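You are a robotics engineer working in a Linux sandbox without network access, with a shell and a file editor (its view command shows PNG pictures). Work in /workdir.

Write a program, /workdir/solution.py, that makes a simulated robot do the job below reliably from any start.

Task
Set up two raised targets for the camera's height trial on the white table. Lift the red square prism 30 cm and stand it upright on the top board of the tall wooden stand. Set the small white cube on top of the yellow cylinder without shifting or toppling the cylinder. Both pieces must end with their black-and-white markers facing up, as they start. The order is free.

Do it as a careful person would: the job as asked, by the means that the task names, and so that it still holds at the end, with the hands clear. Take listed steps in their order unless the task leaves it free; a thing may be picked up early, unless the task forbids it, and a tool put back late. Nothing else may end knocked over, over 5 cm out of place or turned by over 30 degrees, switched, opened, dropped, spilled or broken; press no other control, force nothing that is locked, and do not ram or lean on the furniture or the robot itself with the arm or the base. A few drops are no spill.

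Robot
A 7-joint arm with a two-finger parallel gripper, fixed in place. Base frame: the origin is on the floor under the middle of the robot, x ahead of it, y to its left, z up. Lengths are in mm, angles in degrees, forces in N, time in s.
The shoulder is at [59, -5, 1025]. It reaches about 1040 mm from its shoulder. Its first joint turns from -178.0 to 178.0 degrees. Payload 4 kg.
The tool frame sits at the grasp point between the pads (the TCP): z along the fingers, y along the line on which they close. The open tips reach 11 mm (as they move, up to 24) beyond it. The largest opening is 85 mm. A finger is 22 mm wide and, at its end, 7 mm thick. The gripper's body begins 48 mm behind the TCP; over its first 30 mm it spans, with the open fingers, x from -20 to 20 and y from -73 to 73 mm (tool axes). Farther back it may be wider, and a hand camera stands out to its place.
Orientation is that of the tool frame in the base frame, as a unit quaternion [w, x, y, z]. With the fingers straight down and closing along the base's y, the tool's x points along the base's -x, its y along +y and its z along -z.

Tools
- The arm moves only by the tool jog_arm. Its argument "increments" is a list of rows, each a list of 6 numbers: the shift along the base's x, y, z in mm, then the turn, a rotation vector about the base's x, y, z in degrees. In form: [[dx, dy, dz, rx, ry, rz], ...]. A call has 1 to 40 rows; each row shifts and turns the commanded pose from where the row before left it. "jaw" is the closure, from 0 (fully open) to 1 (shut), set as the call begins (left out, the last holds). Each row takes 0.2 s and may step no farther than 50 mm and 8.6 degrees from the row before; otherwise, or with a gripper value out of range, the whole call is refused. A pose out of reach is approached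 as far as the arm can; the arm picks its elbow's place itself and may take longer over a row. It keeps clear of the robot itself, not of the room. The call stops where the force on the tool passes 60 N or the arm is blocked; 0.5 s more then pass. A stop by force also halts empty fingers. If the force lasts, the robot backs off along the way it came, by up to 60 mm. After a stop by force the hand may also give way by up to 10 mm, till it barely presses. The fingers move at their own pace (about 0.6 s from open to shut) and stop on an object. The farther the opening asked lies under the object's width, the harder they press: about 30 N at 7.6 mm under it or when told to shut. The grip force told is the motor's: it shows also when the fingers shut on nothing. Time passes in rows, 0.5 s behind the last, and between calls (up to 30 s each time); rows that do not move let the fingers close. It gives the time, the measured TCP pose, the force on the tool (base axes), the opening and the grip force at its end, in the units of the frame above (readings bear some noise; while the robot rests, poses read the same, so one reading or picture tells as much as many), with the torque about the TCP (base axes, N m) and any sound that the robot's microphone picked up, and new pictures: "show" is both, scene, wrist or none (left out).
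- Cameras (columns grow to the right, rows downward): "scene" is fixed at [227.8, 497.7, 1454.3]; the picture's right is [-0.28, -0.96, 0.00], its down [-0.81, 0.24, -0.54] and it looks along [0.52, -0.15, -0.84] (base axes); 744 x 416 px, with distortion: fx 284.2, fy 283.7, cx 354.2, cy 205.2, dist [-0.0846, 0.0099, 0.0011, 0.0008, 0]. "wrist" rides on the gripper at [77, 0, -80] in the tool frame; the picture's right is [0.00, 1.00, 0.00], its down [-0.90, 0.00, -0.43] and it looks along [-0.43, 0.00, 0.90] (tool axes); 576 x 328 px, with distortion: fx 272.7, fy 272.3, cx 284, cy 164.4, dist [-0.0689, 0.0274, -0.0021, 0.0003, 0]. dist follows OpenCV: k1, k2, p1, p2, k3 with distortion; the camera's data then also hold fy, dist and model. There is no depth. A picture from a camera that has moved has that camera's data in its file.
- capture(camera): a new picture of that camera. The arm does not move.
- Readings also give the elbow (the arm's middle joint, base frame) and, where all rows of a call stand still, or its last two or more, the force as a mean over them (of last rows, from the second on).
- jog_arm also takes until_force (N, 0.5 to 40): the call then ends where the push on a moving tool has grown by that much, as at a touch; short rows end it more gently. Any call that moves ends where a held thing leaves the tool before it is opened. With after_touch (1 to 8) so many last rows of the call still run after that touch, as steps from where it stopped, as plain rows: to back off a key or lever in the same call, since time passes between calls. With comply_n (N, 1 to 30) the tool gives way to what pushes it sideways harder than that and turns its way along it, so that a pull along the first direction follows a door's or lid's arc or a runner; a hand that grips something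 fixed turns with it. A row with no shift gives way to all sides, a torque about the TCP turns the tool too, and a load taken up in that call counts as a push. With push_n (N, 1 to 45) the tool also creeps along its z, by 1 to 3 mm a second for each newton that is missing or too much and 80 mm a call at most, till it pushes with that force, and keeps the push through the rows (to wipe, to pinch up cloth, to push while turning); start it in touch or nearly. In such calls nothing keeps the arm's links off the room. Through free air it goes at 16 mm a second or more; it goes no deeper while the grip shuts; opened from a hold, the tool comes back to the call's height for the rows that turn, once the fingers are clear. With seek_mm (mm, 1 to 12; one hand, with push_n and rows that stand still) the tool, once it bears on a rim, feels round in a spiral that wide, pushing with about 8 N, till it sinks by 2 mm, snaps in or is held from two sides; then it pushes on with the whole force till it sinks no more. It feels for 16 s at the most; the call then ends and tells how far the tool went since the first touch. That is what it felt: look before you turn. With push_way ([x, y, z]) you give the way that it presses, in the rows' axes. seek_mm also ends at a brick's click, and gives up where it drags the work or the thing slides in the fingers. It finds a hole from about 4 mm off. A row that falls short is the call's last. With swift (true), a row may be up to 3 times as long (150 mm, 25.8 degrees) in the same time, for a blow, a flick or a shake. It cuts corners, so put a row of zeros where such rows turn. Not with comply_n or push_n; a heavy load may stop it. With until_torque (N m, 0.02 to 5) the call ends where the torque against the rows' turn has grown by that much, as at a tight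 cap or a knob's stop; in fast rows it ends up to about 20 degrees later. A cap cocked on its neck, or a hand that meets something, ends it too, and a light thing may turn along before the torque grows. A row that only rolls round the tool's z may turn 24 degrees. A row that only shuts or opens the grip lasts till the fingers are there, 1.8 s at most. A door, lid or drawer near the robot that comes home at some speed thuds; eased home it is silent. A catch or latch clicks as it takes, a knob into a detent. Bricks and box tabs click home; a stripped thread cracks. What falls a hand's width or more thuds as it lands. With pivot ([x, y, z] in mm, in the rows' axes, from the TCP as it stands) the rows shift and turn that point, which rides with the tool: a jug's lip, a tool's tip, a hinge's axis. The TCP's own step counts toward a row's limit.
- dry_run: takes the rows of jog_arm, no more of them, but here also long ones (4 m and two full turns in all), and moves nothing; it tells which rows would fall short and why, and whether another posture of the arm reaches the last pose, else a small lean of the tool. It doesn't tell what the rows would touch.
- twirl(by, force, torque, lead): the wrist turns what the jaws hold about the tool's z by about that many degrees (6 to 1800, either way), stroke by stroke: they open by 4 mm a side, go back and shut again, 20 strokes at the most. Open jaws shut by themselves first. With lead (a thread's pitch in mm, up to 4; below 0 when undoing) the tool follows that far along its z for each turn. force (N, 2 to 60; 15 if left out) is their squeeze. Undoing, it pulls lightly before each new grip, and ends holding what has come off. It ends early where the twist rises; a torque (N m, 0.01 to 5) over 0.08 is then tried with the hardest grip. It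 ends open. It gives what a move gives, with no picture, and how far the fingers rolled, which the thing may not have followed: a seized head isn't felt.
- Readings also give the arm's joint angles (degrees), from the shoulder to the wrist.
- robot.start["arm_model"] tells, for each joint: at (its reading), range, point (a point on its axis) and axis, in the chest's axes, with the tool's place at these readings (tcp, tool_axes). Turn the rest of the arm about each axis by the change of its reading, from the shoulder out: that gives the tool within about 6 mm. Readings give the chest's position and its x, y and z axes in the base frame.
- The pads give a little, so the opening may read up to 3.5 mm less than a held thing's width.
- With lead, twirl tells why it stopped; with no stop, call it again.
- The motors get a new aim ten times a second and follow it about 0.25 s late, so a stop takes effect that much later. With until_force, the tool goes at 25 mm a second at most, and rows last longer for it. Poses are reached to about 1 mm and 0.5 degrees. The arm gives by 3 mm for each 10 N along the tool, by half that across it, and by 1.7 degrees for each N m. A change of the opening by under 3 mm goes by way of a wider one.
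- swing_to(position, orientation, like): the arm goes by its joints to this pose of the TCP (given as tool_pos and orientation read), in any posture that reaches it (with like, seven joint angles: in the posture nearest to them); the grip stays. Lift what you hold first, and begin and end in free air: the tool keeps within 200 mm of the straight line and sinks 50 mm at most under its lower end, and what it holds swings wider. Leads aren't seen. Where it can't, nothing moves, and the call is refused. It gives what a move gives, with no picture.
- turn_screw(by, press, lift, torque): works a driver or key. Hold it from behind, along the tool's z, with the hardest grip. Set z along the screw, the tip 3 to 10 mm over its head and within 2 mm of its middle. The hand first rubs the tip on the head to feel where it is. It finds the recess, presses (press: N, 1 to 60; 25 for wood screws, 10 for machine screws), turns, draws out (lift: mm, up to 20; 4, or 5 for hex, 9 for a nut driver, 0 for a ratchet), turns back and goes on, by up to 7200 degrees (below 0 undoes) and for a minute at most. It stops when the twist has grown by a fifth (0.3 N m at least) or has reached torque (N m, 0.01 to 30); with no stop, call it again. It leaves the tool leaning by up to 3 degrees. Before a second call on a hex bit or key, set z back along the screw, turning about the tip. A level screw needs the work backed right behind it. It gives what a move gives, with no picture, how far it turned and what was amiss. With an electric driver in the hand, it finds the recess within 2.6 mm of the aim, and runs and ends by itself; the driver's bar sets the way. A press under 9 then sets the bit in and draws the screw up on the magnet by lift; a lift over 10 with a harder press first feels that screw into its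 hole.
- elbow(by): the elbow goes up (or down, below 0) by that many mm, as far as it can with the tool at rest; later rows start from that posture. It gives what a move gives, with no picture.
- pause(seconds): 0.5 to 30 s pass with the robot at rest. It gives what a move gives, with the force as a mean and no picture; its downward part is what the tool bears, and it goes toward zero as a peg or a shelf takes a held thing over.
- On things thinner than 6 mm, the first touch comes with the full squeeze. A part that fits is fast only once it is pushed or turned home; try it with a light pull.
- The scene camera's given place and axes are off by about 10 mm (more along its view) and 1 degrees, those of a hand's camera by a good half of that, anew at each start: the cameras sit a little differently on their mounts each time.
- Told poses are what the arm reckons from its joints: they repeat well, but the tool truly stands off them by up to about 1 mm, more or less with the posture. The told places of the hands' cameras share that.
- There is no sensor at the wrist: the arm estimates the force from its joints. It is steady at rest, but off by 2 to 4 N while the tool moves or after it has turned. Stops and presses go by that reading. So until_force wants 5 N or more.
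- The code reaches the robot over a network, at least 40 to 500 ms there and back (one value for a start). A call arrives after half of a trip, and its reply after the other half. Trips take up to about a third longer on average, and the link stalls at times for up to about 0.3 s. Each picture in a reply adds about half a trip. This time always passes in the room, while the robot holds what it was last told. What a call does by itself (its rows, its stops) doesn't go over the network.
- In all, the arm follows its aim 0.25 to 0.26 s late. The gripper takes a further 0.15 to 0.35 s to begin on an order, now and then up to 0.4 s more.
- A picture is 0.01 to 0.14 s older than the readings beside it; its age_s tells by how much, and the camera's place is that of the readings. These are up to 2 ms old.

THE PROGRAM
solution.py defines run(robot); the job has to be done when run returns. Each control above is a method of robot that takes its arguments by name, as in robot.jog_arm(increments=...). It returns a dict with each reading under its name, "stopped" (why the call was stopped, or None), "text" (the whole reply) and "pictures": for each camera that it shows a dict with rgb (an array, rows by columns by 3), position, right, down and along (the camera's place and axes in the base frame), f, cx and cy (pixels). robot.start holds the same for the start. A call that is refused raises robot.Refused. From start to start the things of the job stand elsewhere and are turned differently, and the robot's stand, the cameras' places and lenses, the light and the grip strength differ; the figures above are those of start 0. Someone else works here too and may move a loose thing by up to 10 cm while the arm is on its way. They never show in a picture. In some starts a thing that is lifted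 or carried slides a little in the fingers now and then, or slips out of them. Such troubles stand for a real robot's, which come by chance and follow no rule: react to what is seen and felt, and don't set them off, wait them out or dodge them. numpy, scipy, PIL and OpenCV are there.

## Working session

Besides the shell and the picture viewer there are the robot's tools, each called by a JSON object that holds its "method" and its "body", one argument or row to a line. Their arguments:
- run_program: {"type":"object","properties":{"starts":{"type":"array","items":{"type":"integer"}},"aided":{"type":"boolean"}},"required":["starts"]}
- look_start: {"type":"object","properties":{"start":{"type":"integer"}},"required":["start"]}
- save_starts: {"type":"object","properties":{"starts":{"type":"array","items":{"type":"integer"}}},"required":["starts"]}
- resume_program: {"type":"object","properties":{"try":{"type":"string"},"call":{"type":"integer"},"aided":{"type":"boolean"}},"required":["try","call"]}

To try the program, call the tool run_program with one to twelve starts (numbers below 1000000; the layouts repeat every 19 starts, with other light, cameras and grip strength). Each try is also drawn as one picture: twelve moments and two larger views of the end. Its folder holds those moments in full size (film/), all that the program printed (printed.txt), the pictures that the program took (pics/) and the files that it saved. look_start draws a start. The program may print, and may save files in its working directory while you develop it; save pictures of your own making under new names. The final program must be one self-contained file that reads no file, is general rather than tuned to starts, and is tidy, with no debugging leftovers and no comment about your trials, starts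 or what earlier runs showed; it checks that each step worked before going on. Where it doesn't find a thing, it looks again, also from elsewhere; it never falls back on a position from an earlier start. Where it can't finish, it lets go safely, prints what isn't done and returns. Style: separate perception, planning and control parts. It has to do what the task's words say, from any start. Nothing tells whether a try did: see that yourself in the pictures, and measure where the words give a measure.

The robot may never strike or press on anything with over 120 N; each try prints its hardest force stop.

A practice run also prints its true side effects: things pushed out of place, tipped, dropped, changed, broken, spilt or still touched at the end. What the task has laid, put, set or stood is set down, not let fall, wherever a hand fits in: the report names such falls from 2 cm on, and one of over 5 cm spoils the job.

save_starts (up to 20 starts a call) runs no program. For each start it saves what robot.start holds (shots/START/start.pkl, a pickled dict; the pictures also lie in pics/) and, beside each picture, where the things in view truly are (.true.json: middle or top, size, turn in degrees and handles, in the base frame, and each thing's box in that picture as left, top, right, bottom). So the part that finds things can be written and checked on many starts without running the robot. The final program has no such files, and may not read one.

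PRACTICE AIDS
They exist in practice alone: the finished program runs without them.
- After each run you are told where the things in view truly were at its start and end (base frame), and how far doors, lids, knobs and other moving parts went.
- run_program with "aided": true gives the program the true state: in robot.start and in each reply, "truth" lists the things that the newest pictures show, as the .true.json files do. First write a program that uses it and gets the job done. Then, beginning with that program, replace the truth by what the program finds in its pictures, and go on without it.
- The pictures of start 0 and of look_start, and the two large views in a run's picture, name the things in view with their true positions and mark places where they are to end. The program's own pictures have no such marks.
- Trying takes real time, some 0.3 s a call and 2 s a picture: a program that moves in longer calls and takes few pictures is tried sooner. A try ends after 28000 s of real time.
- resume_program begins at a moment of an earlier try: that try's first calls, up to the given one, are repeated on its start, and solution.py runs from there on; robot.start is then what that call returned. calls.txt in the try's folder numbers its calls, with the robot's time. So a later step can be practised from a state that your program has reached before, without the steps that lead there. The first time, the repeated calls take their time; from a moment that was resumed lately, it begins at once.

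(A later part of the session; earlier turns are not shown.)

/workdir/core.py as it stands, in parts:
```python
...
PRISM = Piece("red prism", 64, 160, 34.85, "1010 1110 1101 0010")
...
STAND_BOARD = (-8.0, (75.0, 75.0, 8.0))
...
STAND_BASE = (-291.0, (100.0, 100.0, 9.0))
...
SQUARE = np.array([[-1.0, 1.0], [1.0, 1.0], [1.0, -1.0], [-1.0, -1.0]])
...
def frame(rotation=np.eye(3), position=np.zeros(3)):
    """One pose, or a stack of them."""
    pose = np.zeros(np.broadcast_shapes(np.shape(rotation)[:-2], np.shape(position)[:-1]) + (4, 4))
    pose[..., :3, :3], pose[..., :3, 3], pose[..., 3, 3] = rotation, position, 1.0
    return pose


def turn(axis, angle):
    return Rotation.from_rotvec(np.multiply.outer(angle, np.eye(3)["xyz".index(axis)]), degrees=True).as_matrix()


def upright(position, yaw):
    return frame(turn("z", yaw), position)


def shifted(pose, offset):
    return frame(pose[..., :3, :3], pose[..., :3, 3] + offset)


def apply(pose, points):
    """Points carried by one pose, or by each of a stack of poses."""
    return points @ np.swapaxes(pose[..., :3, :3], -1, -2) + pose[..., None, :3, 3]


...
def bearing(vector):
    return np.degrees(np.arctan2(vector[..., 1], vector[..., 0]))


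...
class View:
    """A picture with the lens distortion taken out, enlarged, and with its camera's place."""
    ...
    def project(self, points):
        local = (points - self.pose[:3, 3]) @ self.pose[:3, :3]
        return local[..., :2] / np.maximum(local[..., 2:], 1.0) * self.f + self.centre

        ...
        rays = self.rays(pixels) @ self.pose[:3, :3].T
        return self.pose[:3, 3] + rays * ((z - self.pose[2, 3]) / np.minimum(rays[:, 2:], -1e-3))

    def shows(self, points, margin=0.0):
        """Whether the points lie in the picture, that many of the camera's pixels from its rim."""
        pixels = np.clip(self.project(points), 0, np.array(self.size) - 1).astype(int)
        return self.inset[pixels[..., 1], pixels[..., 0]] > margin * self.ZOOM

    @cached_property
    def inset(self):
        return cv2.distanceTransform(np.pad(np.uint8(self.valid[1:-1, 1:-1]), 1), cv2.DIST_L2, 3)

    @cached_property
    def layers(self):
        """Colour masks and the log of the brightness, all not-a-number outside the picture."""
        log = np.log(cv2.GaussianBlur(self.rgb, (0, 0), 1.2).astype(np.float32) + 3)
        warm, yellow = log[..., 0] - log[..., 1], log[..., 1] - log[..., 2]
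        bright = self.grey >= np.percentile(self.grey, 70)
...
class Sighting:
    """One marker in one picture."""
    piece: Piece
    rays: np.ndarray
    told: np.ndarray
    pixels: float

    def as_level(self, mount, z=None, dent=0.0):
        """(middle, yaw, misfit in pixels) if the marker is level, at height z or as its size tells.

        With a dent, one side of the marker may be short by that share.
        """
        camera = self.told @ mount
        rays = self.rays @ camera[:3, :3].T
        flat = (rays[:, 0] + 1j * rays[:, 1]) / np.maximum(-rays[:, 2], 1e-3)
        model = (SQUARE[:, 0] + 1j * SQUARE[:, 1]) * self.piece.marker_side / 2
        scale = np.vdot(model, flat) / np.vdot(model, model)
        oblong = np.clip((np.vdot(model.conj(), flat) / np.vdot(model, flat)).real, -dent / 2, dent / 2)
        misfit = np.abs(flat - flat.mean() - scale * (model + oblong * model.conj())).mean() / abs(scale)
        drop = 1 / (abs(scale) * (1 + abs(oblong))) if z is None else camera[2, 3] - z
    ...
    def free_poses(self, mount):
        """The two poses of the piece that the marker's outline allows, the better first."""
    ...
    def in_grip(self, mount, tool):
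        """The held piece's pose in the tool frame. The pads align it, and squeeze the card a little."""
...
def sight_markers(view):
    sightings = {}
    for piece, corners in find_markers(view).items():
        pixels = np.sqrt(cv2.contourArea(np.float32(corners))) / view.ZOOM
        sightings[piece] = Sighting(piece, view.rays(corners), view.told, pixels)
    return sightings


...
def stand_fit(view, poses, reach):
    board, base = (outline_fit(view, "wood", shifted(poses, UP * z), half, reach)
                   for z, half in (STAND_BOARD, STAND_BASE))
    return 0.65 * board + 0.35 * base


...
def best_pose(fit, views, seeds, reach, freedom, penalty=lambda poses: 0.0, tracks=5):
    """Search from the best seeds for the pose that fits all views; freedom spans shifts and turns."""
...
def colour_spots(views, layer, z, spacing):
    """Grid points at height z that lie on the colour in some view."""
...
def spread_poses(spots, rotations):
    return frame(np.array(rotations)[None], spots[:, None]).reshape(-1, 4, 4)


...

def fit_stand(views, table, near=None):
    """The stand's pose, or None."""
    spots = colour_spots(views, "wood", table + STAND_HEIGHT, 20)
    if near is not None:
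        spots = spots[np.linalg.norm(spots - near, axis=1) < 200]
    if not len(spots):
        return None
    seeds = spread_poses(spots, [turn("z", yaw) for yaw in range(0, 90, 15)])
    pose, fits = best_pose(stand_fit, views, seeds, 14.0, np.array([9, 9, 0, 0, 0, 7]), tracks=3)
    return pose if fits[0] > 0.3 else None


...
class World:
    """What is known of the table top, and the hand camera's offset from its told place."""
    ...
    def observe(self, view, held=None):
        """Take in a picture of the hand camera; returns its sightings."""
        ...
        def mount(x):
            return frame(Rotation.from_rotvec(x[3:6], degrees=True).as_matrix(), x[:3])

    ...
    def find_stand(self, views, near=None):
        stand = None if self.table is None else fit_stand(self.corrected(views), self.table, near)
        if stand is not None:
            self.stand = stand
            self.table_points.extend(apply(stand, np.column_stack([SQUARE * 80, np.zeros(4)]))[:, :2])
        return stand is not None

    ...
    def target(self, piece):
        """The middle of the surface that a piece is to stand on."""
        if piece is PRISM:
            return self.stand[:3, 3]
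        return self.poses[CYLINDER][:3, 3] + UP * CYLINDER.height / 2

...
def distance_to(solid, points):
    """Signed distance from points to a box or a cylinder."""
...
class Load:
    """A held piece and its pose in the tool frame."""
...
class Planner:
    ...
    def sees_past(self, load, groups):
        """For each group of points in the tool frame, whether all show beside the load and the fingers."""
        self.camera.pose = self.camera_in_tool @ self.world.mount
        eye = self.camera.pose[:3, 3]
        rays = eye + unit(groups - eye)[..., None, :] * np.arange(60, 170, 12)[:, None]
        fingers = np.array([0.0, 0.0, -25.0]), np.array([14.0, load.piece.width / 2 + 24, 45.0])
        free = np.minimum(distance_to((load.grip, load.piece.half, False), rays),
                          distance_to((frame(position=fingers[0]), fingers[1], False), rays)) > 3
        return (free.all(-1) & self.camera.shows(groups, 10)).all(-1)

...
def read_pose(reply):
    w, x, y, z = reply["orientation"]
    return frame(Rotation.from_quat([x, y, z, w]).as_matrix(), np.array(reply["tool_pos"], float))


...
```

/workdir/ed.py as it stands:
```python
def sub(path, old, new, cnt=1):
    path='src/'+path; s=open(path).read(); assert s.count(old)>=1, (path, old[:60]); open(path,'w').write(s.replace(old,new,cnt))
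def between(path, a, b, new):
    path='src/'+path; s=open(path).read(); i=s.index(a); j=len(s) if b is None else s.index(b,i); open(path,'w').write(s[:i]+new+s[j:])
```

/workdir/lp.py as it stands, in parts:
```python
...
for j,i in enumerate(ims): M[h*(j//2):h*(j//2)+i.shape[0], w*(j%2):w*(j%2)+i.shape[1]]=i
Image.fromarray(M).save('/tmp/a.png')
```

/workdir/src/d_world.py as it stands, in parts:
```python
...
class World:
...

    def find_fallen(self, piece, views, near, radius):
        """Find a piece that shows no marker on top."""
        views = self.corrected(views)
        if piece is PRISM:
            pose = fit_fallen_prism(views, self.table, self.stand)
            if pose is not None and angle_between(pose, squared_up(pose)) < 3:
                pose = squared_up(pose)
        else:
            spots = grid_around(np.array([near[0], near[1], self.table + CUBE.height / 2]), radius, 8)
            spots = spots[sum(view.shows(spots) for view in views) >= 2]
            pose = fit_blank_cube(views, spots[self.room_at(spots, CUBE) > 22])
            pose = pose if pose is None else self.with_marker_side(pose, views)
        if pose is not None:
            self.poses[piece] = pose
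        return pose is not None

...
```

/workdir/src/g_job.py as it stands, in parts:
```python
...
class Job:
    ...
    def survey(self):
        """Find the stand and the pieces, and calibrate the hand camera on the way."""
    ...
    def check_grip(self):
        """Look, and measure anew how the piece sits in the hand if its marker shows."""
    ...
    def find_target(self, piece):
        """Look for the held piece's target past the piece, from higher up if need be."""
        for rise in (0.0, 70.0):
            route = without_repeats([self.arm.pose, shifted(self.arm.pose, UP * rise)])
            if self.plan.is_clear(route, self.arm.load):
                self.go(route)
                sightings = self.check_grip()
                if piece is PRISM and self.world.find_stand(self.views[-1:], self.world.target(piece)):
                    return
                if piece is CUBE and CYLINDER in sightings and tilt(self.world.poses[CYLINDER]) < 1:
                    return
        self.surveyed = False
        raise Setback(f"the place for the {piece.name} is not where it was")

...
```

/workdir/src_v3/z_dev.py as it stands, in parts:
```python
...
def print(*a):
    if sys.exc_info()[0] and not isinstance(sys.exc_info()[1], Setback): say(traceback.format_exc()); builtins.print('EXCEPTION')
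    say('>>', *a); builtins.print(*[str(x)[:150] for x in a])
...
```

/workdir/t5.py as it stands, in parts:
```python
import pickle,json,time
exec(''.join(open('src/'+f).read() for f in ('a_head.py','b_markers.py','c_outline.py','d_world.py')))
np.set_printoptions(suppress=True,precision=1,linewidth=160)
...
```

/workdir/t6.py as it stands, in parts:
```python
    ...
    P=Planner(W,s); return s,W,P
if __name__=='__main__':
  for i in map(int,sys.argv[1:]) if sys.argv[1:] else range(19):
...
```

```bash
cd /workdir && cmp solution.py runs/016_start101/solution.py && echo same-file && ls runs/016_start101 runs/016_start101/film && cat > ends.py <<'E'
import sys
from PIL import Image, ImageDraw
runs=sys.argv[1:]
M=Image.new('RGB',(640*3,380*((len(runs)+2)//3)))
for i,r in enumerate(runs):
    im=Image.open(f'runs/{r}/film.png'); w,h=im.size
    c=im.crop((0,h-385,640,h-5)); ImageDraw.Draw(c).text((5,5),r,fill=(255,255,0))
    M.paste(c,(640*(i%3),380*(i//3)))
M.save('/tmp/ends.png')
E
python3 ends.py 016_start101 016_start202 016_start303 016_start404 016_start505 016_start606
```

```text
same-file
runs/016_start101:
calls.txt
film
film.png
pics
printed.txt
solution.py

runs/016_start101/film:
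00_0s.png
01_13s.png
02_38s.png
03_60s.png
04_84s.png
05_102s.png
06_128s.png
07_153s.png
08_194s.png
09_228s.png
10_286s.png
11_329s.png
```

View /tmp/ends.png

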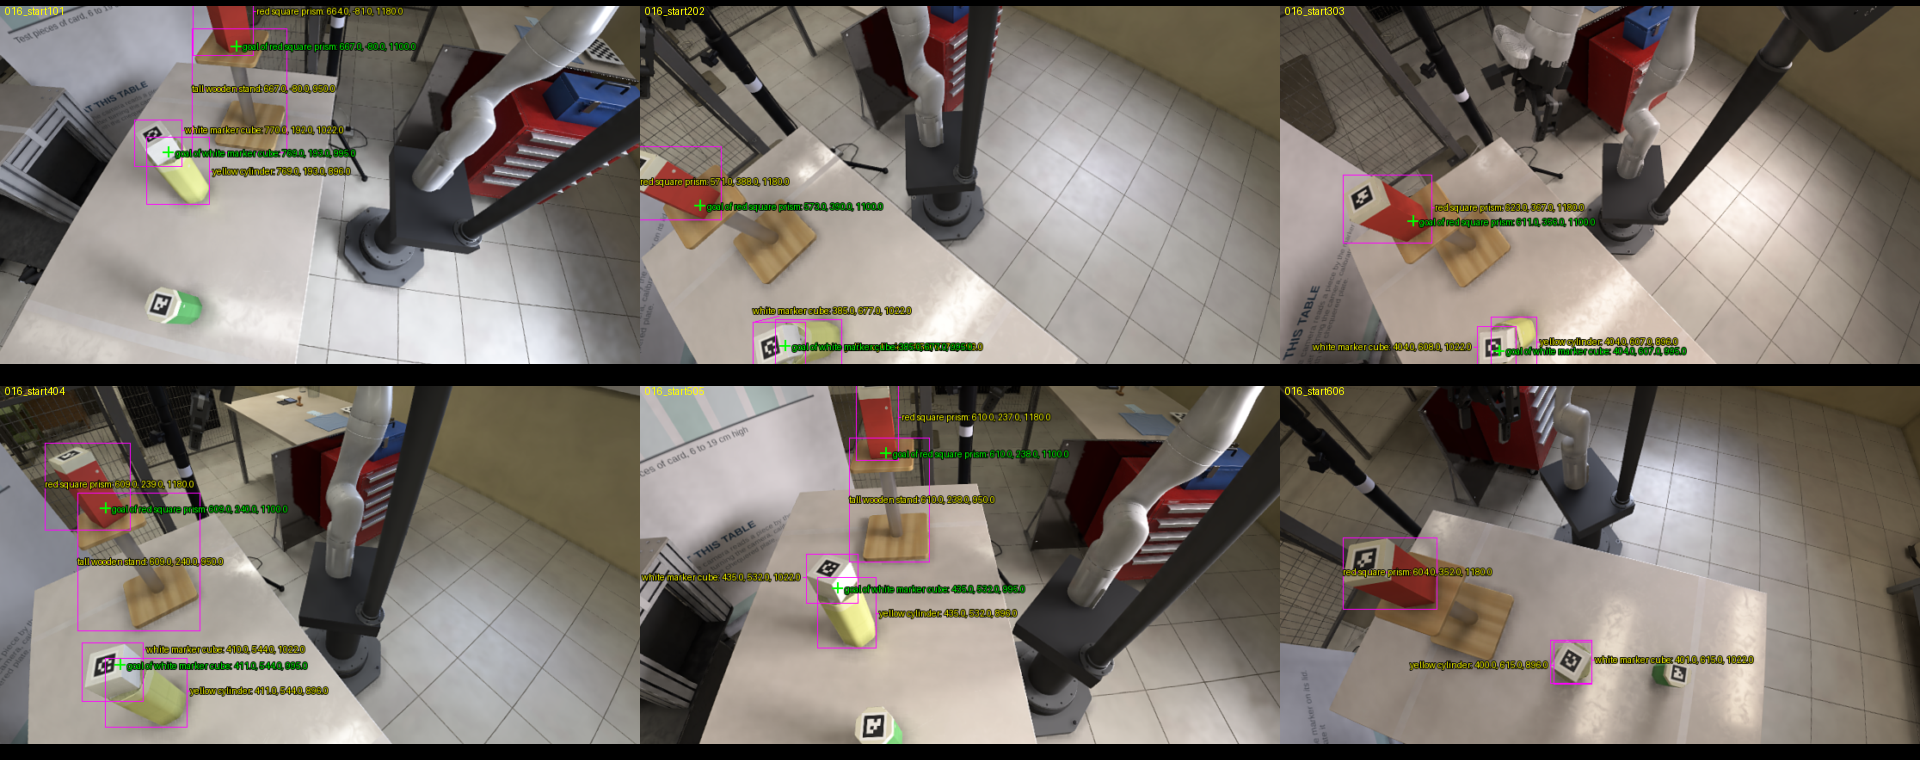

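```bash
cd /workdir && cat > last.py <<'E'
import sys,glob
from PIL import Image, ImageDraw
runs=sys.argv[1:]
M=Image.new('RGB',(576*3,328*((len(runs)+2)//3)))
for i,r in enumerate(runs):
    f=sorted(glob.glob(f'runs/{r}/pics/*_wrist.png'))[-1]
    c=Image.open(f).convert('RGB'); ImageDraw.Draw(c).text((5,5),f,fill=(255,0,0))
    M.paste(c,(576*(i%3),328*(i//3)))
M.save('/tmp/last.png')
E
python3 last.py 016_start101 016_start202 016_start303 016_start404 016_start505 016_start606; ls runs/016_start303/pics | grep png | tr '\n' ' '; echo; sed -n 30,85p runs/016_start303/calls.txt | cut -c1-220
```

```text
000_scene.png 000_wrist.png 001_scene.png 014_wrist.png 018_wrist.png 022_wrist.png 027_wrist.png 033_wrist.png 048_wrist.png 060_wrist.png 071_wrist.png 073_wrist.png 078_wrist.png 098_wrist.png 100_wrist.png 104_wrist.png 107_wrist.png 113_wrist.png 120_wrist.png 122_wrist.png 127_wrist.png 129_wrist.png 131_wrist.png 134_wrist.png 137_wrist.png 140_wrist.png 153_wrist.png 156_wrist.png 
30 47.3 s swing_to
31 49.8 s swing_to
32 51.8 s swing_to
33 53.5 s swing_to
34 56.3 s swing_to
35 57.7 s swing_to
36 59.3 s swing_to
37 61.6 s swing_to
38 61.6 s capture
39 66.0 s swing_to
40 67.6 s swing_to
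41 69.2 s swing_to
42 72.1 s swing_to
43 73.7 s swing_to
44 75.3 s swing_to
45 77.6 s swing_to
46 79.3 s swing_to
47 79.3 s capture
48 85.5 s swing_to
49 87.5 s swing_to
50 89.1 s swing_to
51 90.6 s swing_to
52 92.3 s swing_to
53 94.2 s swing_to
54 96.3 s swing_to
55 96.3 s capture
56 100.6 s jog_arm
57 100.6 s capture
58 103.1 s jog_arm
59 104.7 s jog_arm
60 105.8 s jog_arm
61 105.9 s capture
62 108.1 s swing_to
63 109.5 s swing_to
64 111.1 s swing_to
65 112.5 s swing_to
66 113.7 s swing_to
67 115.0 s swing_to
68 116.9 s swing_to
69 119.3 s swing_to
70 121.0 s swing_to
71 122.7 s swing_to
72 124.5 s swing_to
73 126.2 s swing_to
74 128.1 s swing_to
75 129.8 s swing_to
76 131.1 s swing_to
77 131.2 s capture
78 134.8 s jog_arm
79 134.9 s capture
80 136.5 s jog_arm
81 140.9 s jog_arm
82 141.1 s capture
83 142.5 s jog_arm
84 144.2 s jog_arm
85 144.3 s capture
```

View /tmp/last.png

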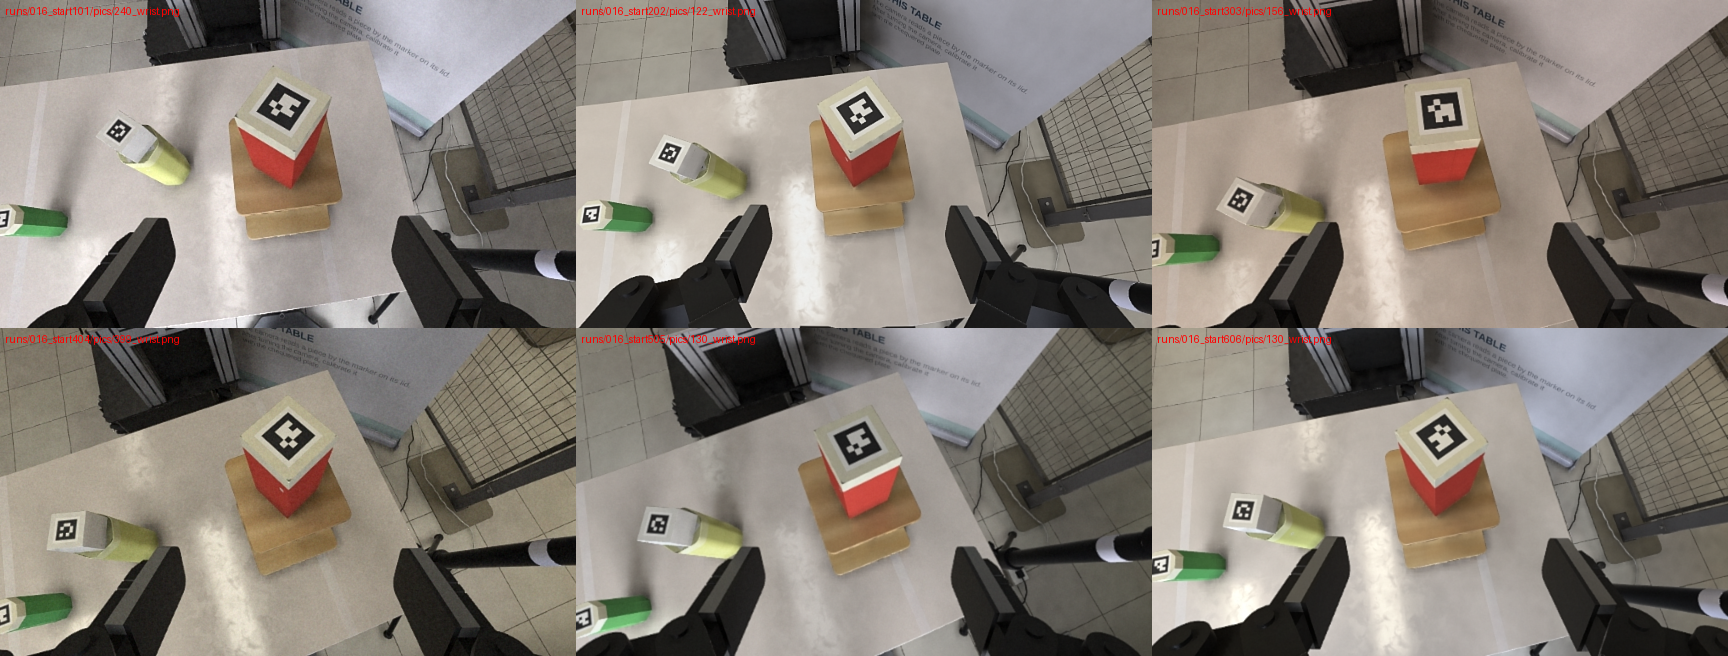

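```bash
cd /workdir && cat > t15.py <<'E'
import json,sys,glob,numpy as np,cv2
from PIL import Image
from core import *
np.set_printoptions(precision=2,suppress=True,linewidth=200)
def load(f):
    d=json.load(open(f.replace('.png','.json'))); d['rgb']=np.array(Image.open(f).convert('RGB')); return View(d)
def draw(v,img,pose,col):
    for z,half in (STAND_BOARD,STAND_BASE):
        for s in (1,-1):
            c=apply(pose,np.column_stack([SQUARE*half[0],np.full(4,z+s*half[2])])); cv2.polylines(img,[np.int32(v.project(c))],True,col,1)
if __name__=='__main__':
    run='runs/016_start303'; T=upright(np.array([611,356,1100.]),-45)
    w=World(); fs=sorted(glob.glob(run+'/pics/*_wrist.png'))[1:]; views=[]
    for f in fs[:8]:
        v=load(f); w.observe(v); views.append(v)
    print('table',w.table,'mount',w.mount[:3,3])
    w.find_stand(views[:5]); print('survey',w.stand[:3,3],bearing(w.stand[:3,0]))
    v=load(run+'/pics/098_wrist.png'); w.find_stand([v],w.target(PRISM)); print('lookout',w.stand[:3,3],bearing(w.stand[:3,0]))
    print('fit found',stand_fit(v,w.stand[None],4.),'fit true',stand_fit(v,T[None],4.))
    img=v.rgb.copy(); draw(v,img,T,(0,255,0)); draw(v,img,w.stand,(255,0,255))
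    wood=np.uint8(np.nan_to_num(v.layers['wood'])*255)
    Image.fromarray(np.vstack([img,np.dstack([wood]*3)])).save('/tmp/a.png')
E
python3 t15.py
```

```text
table 801.5932571378536 mount [-5.18 -0.31  4.94]
survey [ 610.73  357.15 1101.59] 45.157022730937086
lookout [ 620.35  367.79 1101.59] 42.31486403430733
fit found [0.39] fit true [0.34]
```

View /tmp/a.png

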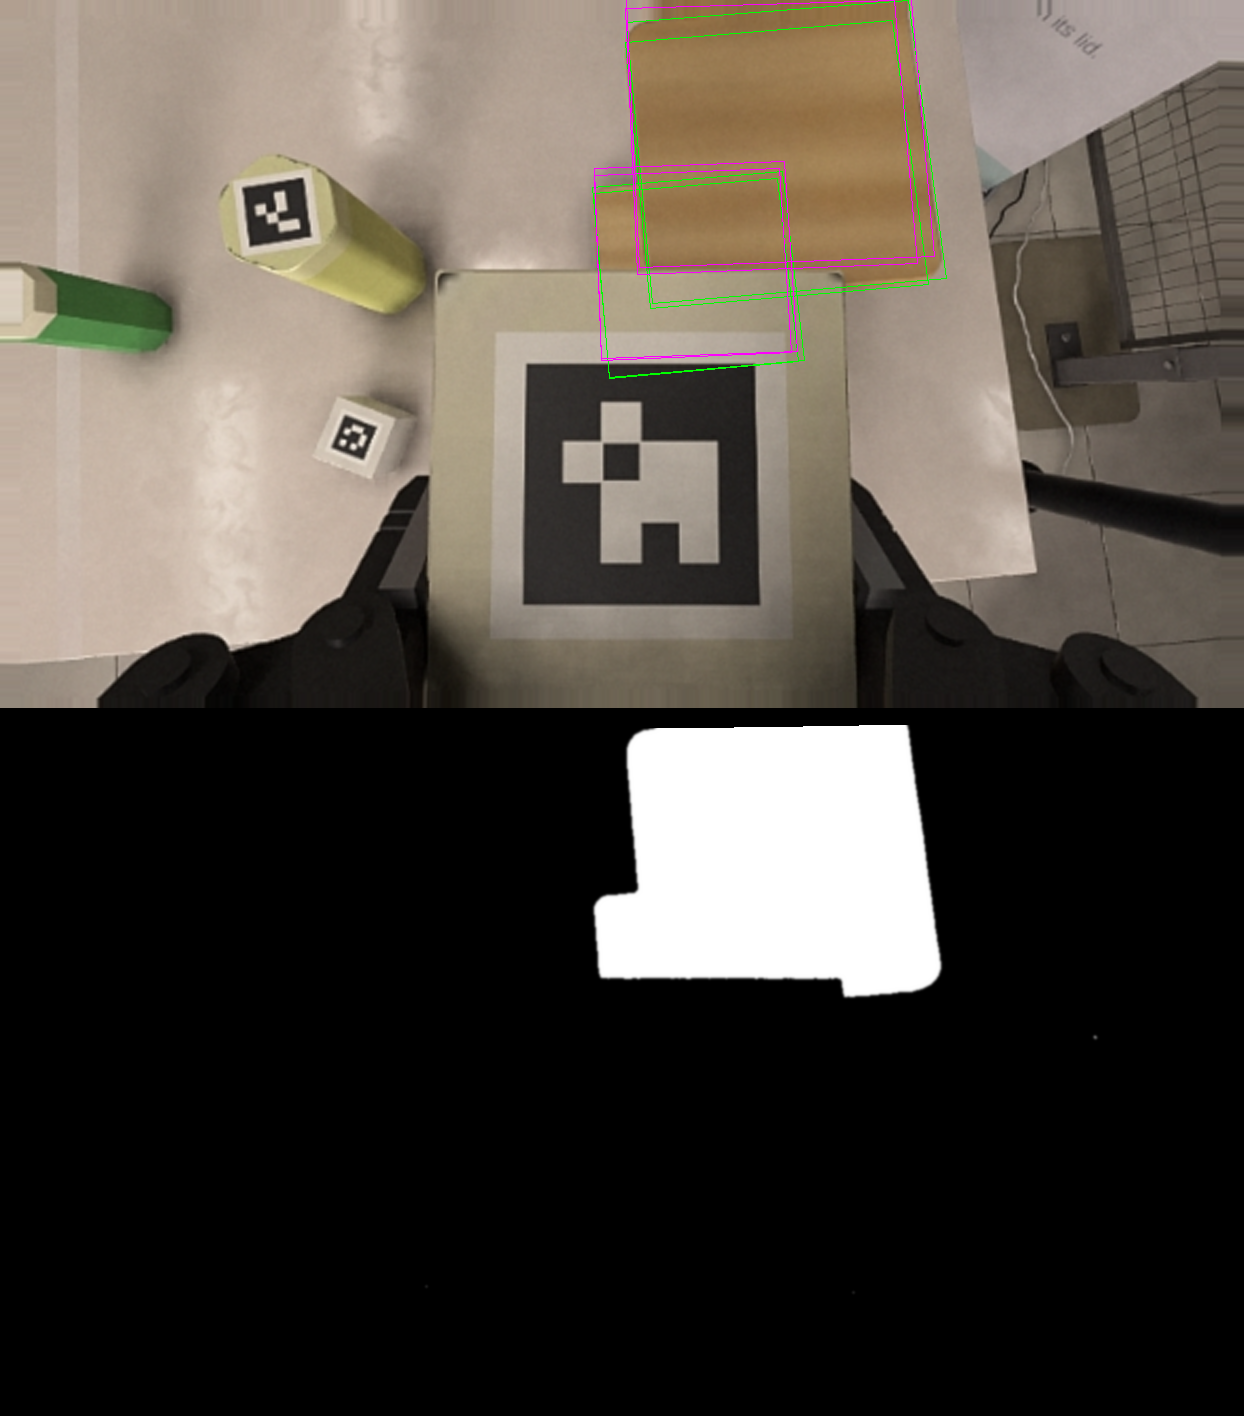

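```bash
cd /workdir && rm -rf src_v4 && cp -r src src_v4 && grep -l "TRUTH top of\|TRUTH tall" runs/*/log.txt; python3 - <<'E'
from ed import *
sub('b_markers.py','''    @cached_property
    def inset(self):''','''    def hide(self, pose, half):
        """Leave out the part of the picture that a box covers."""
        corners = apply(pose, np.array(list(itertools.product((-1, 1), repeat=3))) * half)
        outline = cv2.convexHull(np.int32(self.project(corners)))
        self.valid = cv2.fillConvexPoly(np.uint8(self.valid), outline, 0) > 0

    @cached_property
    def inset(self):''')
sub('e_plan.py','''    piece: Piece
    grip: np.ndarray

''','''    piece: Piece
    grip: np.ndarray

    @property
    def boxes(self):
        """The piece and the fingers round it as (pose in the tool frame, half size)."""
        fingers = frame(position=np.array([0.0, 0.0, -25.0])), np.array([14.0, self.piece.width / 2 + 24, 45.0])
        return [(self.grip, self.piece.half), fingers]

''')
between('e_plan.py','        fingers = np.array([0.0, 0.0, -25.0]), np.array([14.0, load.piece','        return (free.all(-1)','''        free = np.min([distance_to((pose, half, False), rays) for pose, half in load.boxes], axis=0) > 3
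''')
E
./build.sh final && cat > t16.py <<'E'
import pickle,glob,json,re,numpy as np
from core import *
from t15 import load
np.set_printoptions(precision=2,suppress=True,linewidth=200)
def evaluate(tag,pics,T):
    """pics: list of (picture-view-maker, tool pose or None)"""
    w=World(); cam=None; done=0
    for i,mk in enumerate(pics):
        v=mk()
        if cam is None: cam=v.told; continue
        if i>40 or done>=2: break
        s=sight_markers(v)
        held=PRISM in s and s[PRISM].pixels>75 and v.told[2,3]>1280
        w.observe(v,held=PRISM if PRISM in s and s[PRISM].pixels>75 else None)
        if not held or w.table is None: continue
        P=s[PRISM].free_poses(w.mount)[0]
        if P[2,3]<1150 or np.linalg.norm(P[:2,3]-T[:2,3])<100: continue
        done+=1
        tool=v.told@np.linalg.inv(CAM); ld=Load(PRISM,s[PRISM].in_grip(w.mount,tool))
        T2=T.copy(); T2[2,3]=w.table+300
        a=fit_stand([v],w.table,T[:3,3]); fa=stand_fit(v,T2[None],4.)[0]
        v2=mk(); v2.pose=v.pose
        for pose,half in ld.boxes: v2.hide(tool@pose,half+2)
        spots=colour_spots([v2],'wood',w.table+300,20); spots=spots[np.linalg.norm(spots-T[:3,3],axis=1)<200]
        b,fb=best_pose(stand_fit,[v2],spread_poses(spots,[turn('z',y) for y in range(0,90,15)]),14.,np.array([9,9,0,0,0,7]),tracks=3)
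        e=lambda p:None if p is None else round(float(np.linalg.norm(p[:2,3]-T[:2,3])),1)
        print(tag,i,'plain err',e(a),'true fit %.2f'%fa,'| masked err',e(b),'fit %.2f'%fb[0],'true/found@8',stand_fit(v2,np.array([T2,b]),8.),flush=True)
for d in sorted(glob.glob('runs/01[0-2]*'))+sorted(glob.glob('runs/014*')):
    L=pickle.load(open(d+'/log.pkl','rb'))
    CAM=np.linalg.inv(read_pose(L[0][2]))@View(L[0][2]['pictures']['wrist']).told
    t=next(t for _,_,r in L for t in r.get('truth',[]) if t['name'].startswith('top of'))
    T=upright(np.array(t['top'],float),t['yaw'])
    evaluate(d[5:],[(lambda p=r['pictures']['wrist']:View(p)) for n,k,r in L if r.get('pictures',{}).get('wrist',{}).get('rgb') is not None],T)
E
timeout 560 python3 t16.py
```

```text
1789 core.py
010_start1 14 plain err 2.2 true fit 0.50 | masked err 2.3 fit 0.48 true/found@8 [0.52 0.47]
010_start2 14 plain err 1.0 true fit 0.47 | masked err 0.9 fit 0.38 true/found@8 [0.46 0.46]
010_start6 10 plain err 0.7 true fit 0.46 | masked err 0.2 fit 0.44 true/found@8 [0.45 0.46]
010_start7 9 plain err 1.7 true fit 0.45 | masked err 1.7 fit 0.41 true/found@8 [0.42 0.39]
010_start8 8 plain err 1.5 true fit 0.46 | masked err 1.5 fit 0.46 true/found@8 [0.47 0.47]
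010_start9 33 plain err 1.6 true fit 0.48 | masked err 1.3 fit 0.41 true/found@8 [0.45 0.45]
011_start11 12 plain err 0.3 true fit 0.52 | masked err 0.9 fit 0.38 true/found@8 [0.43 0.43]
011_start12 14 plain err 4.4 true fit 0.43 | masked err 4.5 fit 0.44 true/found@8 [0.44 0.45]
011_start13 10 plain err 1.7 true fit 0.46 | masked err 1.6 fit 0.34 true/found@8 [0.4 0.4]
011_start3 10 plain err 2.9 true fit 0.53 | masked err 2.9 fit 0.45 true/found@8 [0.46 0.46]
012_start10 16 plain err 2.5 true fit 0.53 | masked err 2.5 fit 0.47 true/found@8 [0.45 0.48]
012_start14 18 plain err 1.5 true fit 0.58 | masked err 1.4 fit 0.58 true/found@8 [0.6 0.6]
012_start15 16 plain err 2.7 true fit 0.48 | masked err 2.7 fit 0.42 true/found@8 [0.33 0.37]
012_start16 40 plain err 0.5 true fit 0.55 | masked err 0.3 fit 0.36 true/found@8 [0.4 0.4]
012_start18 28 plain err 1.5 true fit 0.50 | masked err 1.7 fit 0.38 true/found@8 [0.43 0.42]
014_start0 16 plain err 1.2 true fit 0.62 | masked err 0.8 fit 0.41 true/found@8 [0.42 0.42]
014_start13 11 plain err 1.2 true fit 0.47 | masked err 1.4 fit 0.34 true/found@8 [0.4 0.4]
```

```bash
cd /workdir && python3 - <<'E'
from ed import *
sub('c_outline.py','def fit_stand(views, table, near=None):','def fit_stand(views, table, near=None, least=0.3):')
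sub('c_outline.py','    return pose if fits[0] > 0.3 else None','    return pose if fits[0] > least else None')
sub('d_world.py','''    def find_fallen(self, piece, views, near, radius):''','''    def confirm_stand(self, view):
        """Whether a partly hidden view shows the stand; it counts as moved if another pose fits clearly better."""
        found = fit_stand([view], self.table, self.stand[:3, 3], least=0.2)
        if found is None:
            return False
        known_fit, found_fit = stand_fit(view, np.array([self.stand, found]), 8.0)
        if known_fit < 0.8 * found_fit:
            self.stand = found
        return True

    def find_fallen(self, piece, views, near, radius):''')
sub('g_job.py','''                sightings = self.check_grip()
                if piece is PRISM and self.world.find_stand(self.views[-1:], self.world.target(piece)):
''','''                sightings = self.check_grip()
                for pose, half in self.arm.load.boxes:
                    self.views[-1].hide(self.arm.pose @ pose, half + 2)
                if piece is PRISM and self.world.confirm_stand(self.views[-1]):
''')
E
./build.sh final; awk 'length>120' core.py; cat > t17.py <<'E'
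import glob,pickle,json,numpy as np
from core import *
from t15 import load
np.set_printoptions(precision=1,suppress=True,linewidth=200)
TR={101:(667,-80),202:(573,390),303:(611,356),404:(609,240),505:(610,238),606:(606,351)}
for st,xy in TR.items():
    run=f'runs/016_start{st}'; fs=sorted(glob.glob(run+'/pics/*_wrist.png'))
    CAM=np.linalg.inv(frame(turn('y',0)))
    v0=load(fs[0]); w=World(); views=[]
    for f in fs[1:]:
        v=load(f); s=sight_markers(v); held=PRISM in s and s[PRISM].pixels>75
        w.observe(v,held=PRISM if held else None); views.append(v)
        if len(views)==7: w.find_stand(views[:5]); survey=w.stand.copy()
        if held and w.stand is not None:
            P=s[PRISM].free_poses(w.mount)[0]
            if P[2,3]>1150 and np.linalg.norm(P[:2,3]-xy)>100:
                v.hide(P,PRISM.half+2); out=[]
                for off in ([0,0,0],[15,0,0],[0,-30,0],[60,60,0]):
                    w.stand=shifted(survey,np.array(off,float)); ok=w.confirm_stand(v); out.append((ok,round(float(np.linalg.norm(w.stand[:2,3]-xy)),1)))
                print(st,'survey err',round(float(np.linalg.norm(survey[:2,3]-xy)),1),out); break
E
python3 t17.py
```

```text
1801 core.py
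101 survey err 2.7 [(True, 2.7), (True, 2.1), (True, 2.1), (True, 2.1)]
202 survey err 2.2 [(True, 2.2), (True, 1.8), (True, 1.8), (True, 1.8)]
303 survey err 0.7 [(True, 0.7), (True, 2.2), (True, 2.2), (True, 2.2)]
404 survey err 0.6 [(True, 0.6), (True, 3.5), (True, 3.5), (True, 3.5)]
505 survey err 1.1 [(True, 1.1), (True, 0.9), (True, 0.9), (True, 0.9)]
606 survey err 2.3 [(True, 2.3), (True, 1.7), (True, 1.7), (True, 1.7)]
```

View /workdir/runs/016_start404/film.png

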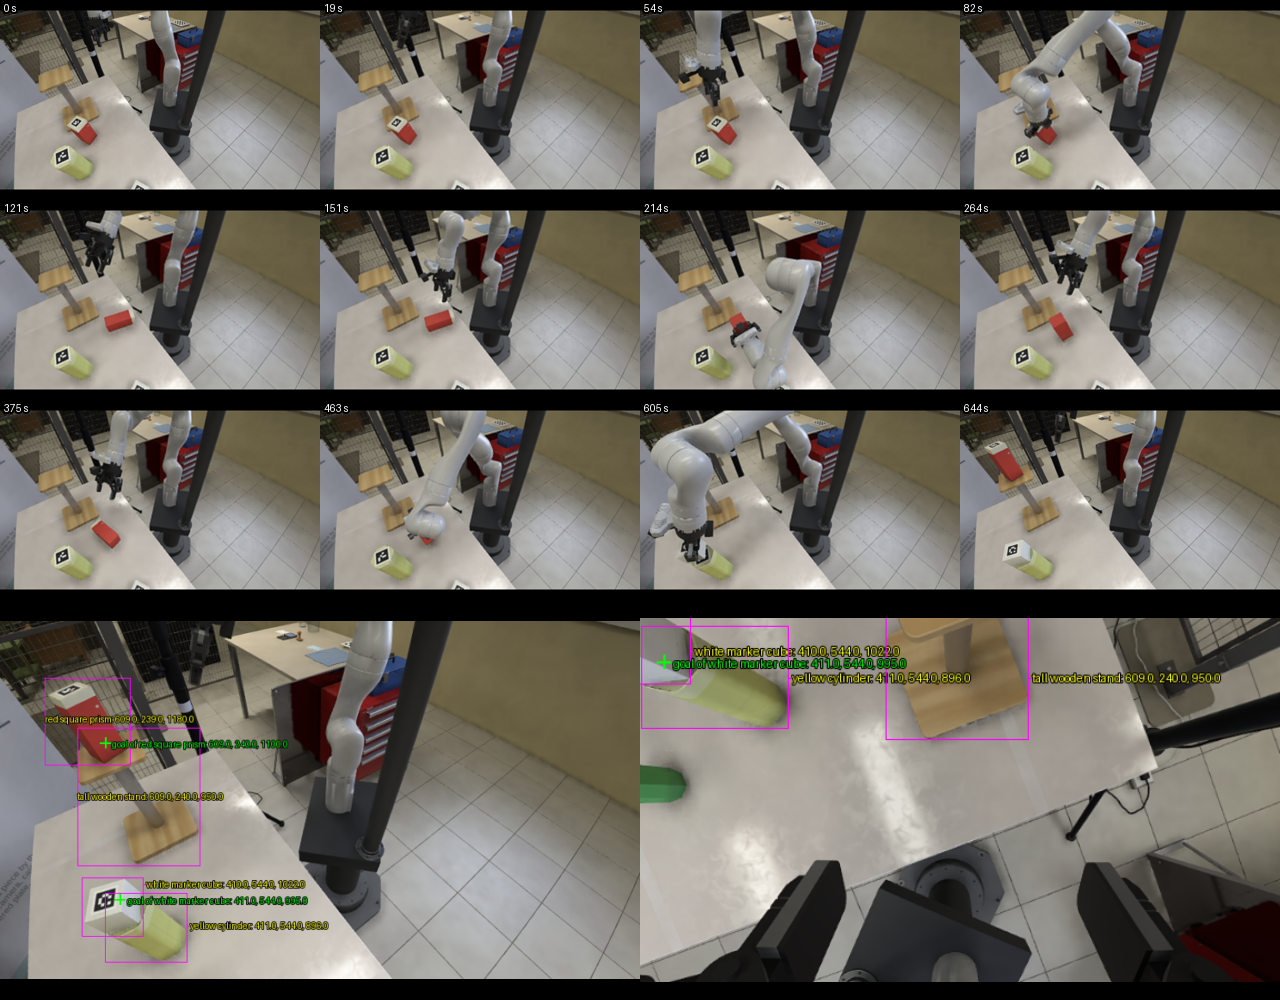

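View /workdir/runs/016_start101/film.png

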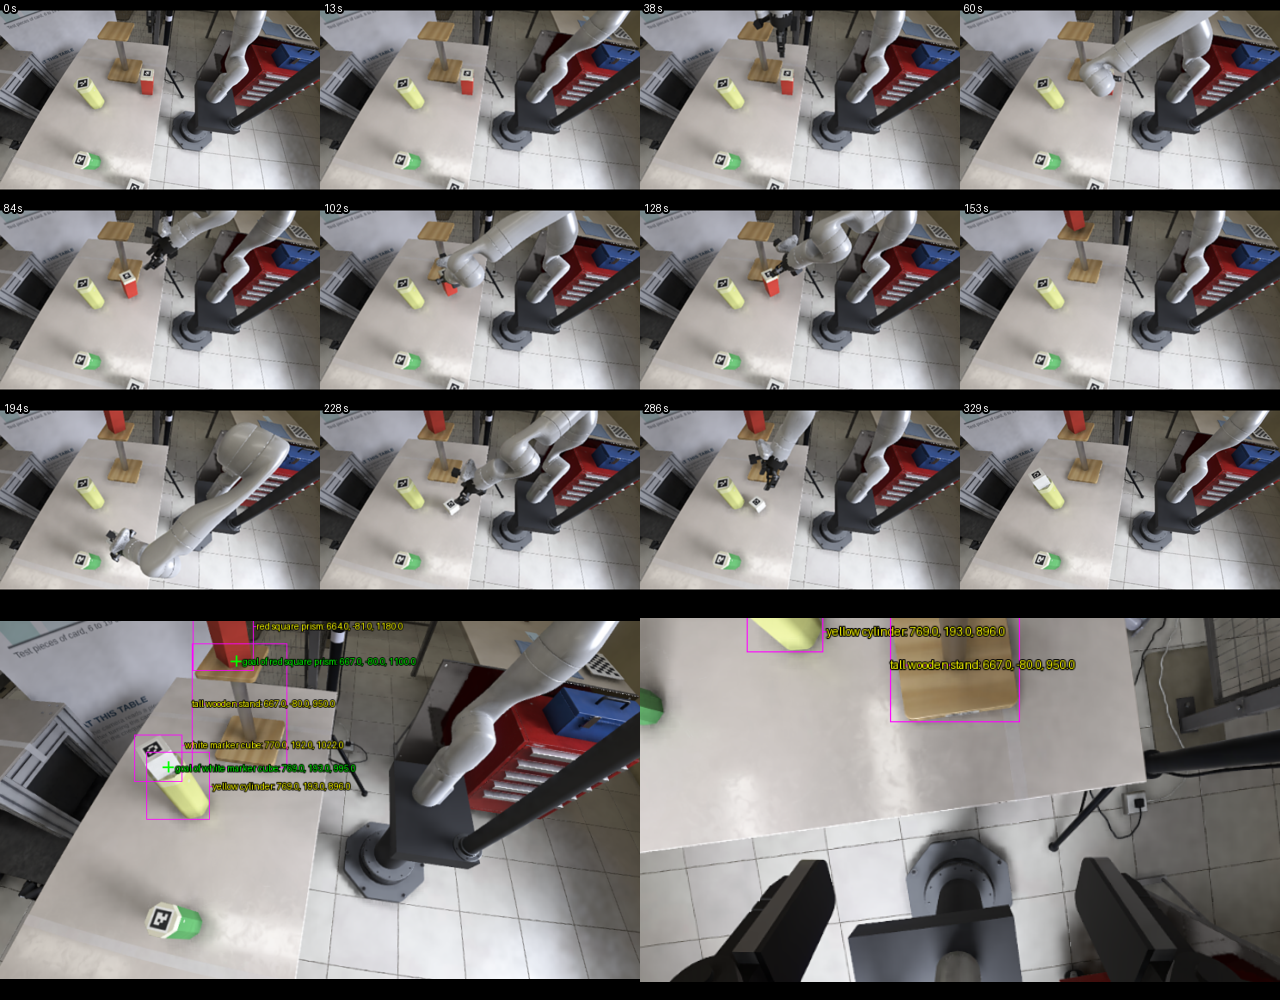

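{"method": "run_program", "body": {
  "starts": [707,808,909,1010,1111,1212]
}}

```text
start 707: the program ran to its end; ended at 268 s after 151 calls; force stops 0; side effects: none; picture: runs/017_start707/film.png
truly, at the start (base frame, mm): red square prism middle [225.0, 532.0, 880.0], turned 15.0 degrees; top of the tall wooden stand top [673.0, 348.0, 1100.0], turned -45.0 degrees; white marker cube middle [377.0, 771.0, 830.0], turned -176.0 degrees; yellow cylinder middle [487.0, 634.0, 896.0], turned -45.0 degrees
truly, at the end (base frame, mm): red square prism middle [675.0, 348.0, 1180.0], turned -150.0 degrees; top of the tall wooden stand top [673.0, 348.0, 1100.0], turned -45.0 degrees; white marker cube middle [487.0, 634.0, 1022.0], turned 160.0 degrees; yellow cylinder middle [487.0, 634.0, 896.0], turned -46.0 degrees
Setback: the red prism left the fingers.
Setback: the white cube left the fingers.
Done: both pieces stand in their places, markers up.

start 808: the program ran to its end; ended at 263 s after 138 calls; force stops 0; side effects: none; picture: runs/017_start808/film.png
truly, at the start (base frame, mm): red square prism middle [290.0, 366.0, 880.0], turned -78.0 degrees; top of the tall wooden stand top [533.0, 457.0, 1100.0], turned -45.0 degrees; white marker cube middle [180.0, 431.0, 830.0], turned -169.0 degrees; yellow cylinder middle [392.0, 735.0, 896.0], turned 101.0 degrees; upper clamp knob middle [731.0, -40.0, 1109.0], turned to 0.0 degrees (shut 0.0, open 180.0); camera swivel middle [715.0, -106.0, 1404.0], turned to -0.0 degrees (shut -75.0, open 30.0)
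truly, at the end (base frame, mm): red square prism middle [535.0, 459.0, 1180.0], turned -110.0 degrees; top of the tall wooden stand top [533.0, 457.0, 1100.0], turned -45.0 degrees; white marker cube middle [393.0, 736.0, 1022.0], turned 70.0 degrees; yellow cylinder middle [392.0, 735.0, 896.0], turned 101.0 degrees
truly, parts that move: upper clamp knob turns from 0 (shut) to 180 (open) degrees: 0 at the start, 0 to 0 on the way, 0 at the end; camera swivel turns from -75 (shut) to 30 (open) degrees: -0 at the start, -0 to -0 on the way, -0 at the end; depth camera turns from 0 (shut) to 35 (open) degrees: 20 at the start, 20 to 20 on the way, 20 at the end
Setback: the white cube has slid too far to be lifted high.
Setback: the white cube left the fingers.
Done: both pieces stand in their places, markers up.

start 909: the program ran to its end; ended at 597 s after 353 calls; force stops 0; side effects: none; picture: runs/017_start909/film.png
truly, at the start (base frame, mm): red square prism middle [374.0, 295.0, 880.0], turned 37.0 degrees; top of the tall wooden stand top [563.0, 238.0, 1100.0], turned -45.0 degrees; white marker cube middle [88.0, 503.0, 830.0], turned -131.0 degrees; yellow cylinder middle [436.0, 513.0, 896.0], turned -20.0 degrees; upper clamp knob middle [767.0, -217.0, 1109.0], turned to 0.0 degrees (shut 0.0, open 180.0); tall wooden stand middle [563.0, 238.0, 950.0], turned -45.0 degrees; camera swivel middle [751.0, -283.0, 1404.0], turned to -0.0 degrees (shut -75.0, open 30.0)
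truly, at the end (base frame, mm): red square prism middle [565.0, 239.0, 1180.0], turned -150.0 degrees; white marker cube middle [437.0, 514.0, 1022.0], turned -170.0 degrees; yellow cylinder middle [436.0, 513.0, 896.0], turned -20.0 degrees; tall wooden stand middle [563.0, 238.0, 950.0], turned -45.0 degrees
truly, parts that move: upper clamp knob turns from 0 (shut) to 180 (open) degrees: 0 at the start, 0 to 0 on the way, 0 at the end; camera swivel turns from -75 (shut) to 30 (open) degrees: -0 at the start, -0 to -0 on the way, -0 at the end; depth camera turns from 0 (shut) to 35 (open) degrees: 20 at the start, 20 to 20 on the way, 20 at the end
Setback: the red prism left the fingers.
Setback: the red prism left the fingers.
Done: both pieces stand in their places, markers up.

start 1010: the program ran to its end; ended at 149 s after 95 calls; force stops 0; side effects: none; picture: runs/017_start1010/film.png
truly, at the start (base frame, mm): red square prism middle [396.0, 257.0, 880.0], turned -48.0 degrees; top of the tall wooden stand top [607.0, 352.0, 1100.0], turned -45.0 degrees; white marker cube middle [122.0, 545.0, 830.0], turned -49.0 degrees; yellow cylinder middle [425.0, 647.0, 896.0], turned 127.0 degrees
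truly, at the end (base frame, mm): red square prism middle [603.0, 353.0, 1180.0], turned -109.0 degrees; white marker cube middle [424.0, 648.0, 1022.0], turned -80.0 degrees; yellow cylinder middle [425.0, 647.0, 896.0], turned 127.0 degrees
Done: both pieces stand in their places, markers up.

start 1111: the program ran to its end; ended at 193 s after 106 calls; force stops 0; side effects: none; picture: runs/017_start1111/film.png
truly, at the start (base frame, mm): red square prism middle [525.0, 113.0, 880.0], turned 122.0 degrees; top of the tall wooden stand top [565.0, -80.0, 1100.0], turned -90.0 degrees; white marker cube middle [373.0, 496.0, 830.0], turned -24.0 degrees; yellow cylinder middle [662.0, 234.0, 896.0], turned -80.0 degrees; tall wooden stand middle [565.0, -80.0, 950.0], turned -90.0 degrees
truly, at the end (base frame, mm): red square prism middle [565.0, -80.0, 1180.0], turned 120.0 degrees; top of the tall wooden stand top [565.0, -80.0, 1100.0], turned -90.0 degrees; white marker cube middle [662.0, 234.0, 1022.0], turned -40.0 degrees; yellow cylinder middle [662.0, 234.0, 896.0], turned -80.0 degrees; tall wooden stand middle [565.0, -80.0, 950.0], turned -90.0 degrees
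Done: both pieces stand in their places, markers up.

start 1212: the program ran to its end; ended at 153 s after 92 calls; force stops 0; side effects: none; picture: runs/017_start1212/film.png
truly, at the start (base frame, mm): red square prism middle [343.0, 332.0, 880.0], turned 82.0 degrees; top of the tall wooden stand top [528.0, 391.0, 1100.0], turned -45.0 degrees; white marker cube middle [109.0, 520.0, 830.0], turned -49.0 degrees; yellow cylinder middle [407.0, 660.0, 896.0], turned 130.0 degrees; upper clamp knob middle [731.0, -111.0, 1109.0], turned to 0.0 degrees (shut 0.0, open 180.0)
truly, at the end (base frame, mm): red square prism middle [530.0, 388.0, 1180.0], turned 70.0 degrees; white marker cube middle [408.0, 660.0, 1022.0], turned -80.0 degrees; yellow cylinder middle [407.0, 660.0, 896.0], turned 130.0 degrees
truly, parts that move: upper clamp knob turns from 0 (shut) to 180 (open) degrees: 0 at the start, 0 to 0 on the way, 0 at the end
Done: both pieces stand in their places, markers up.
```

```bash
cd /workdir && python3 last.py 017_start707 017_start808 017_start909 017_start1010 017_start1111 017_start1212
```

```text
(no output)
```

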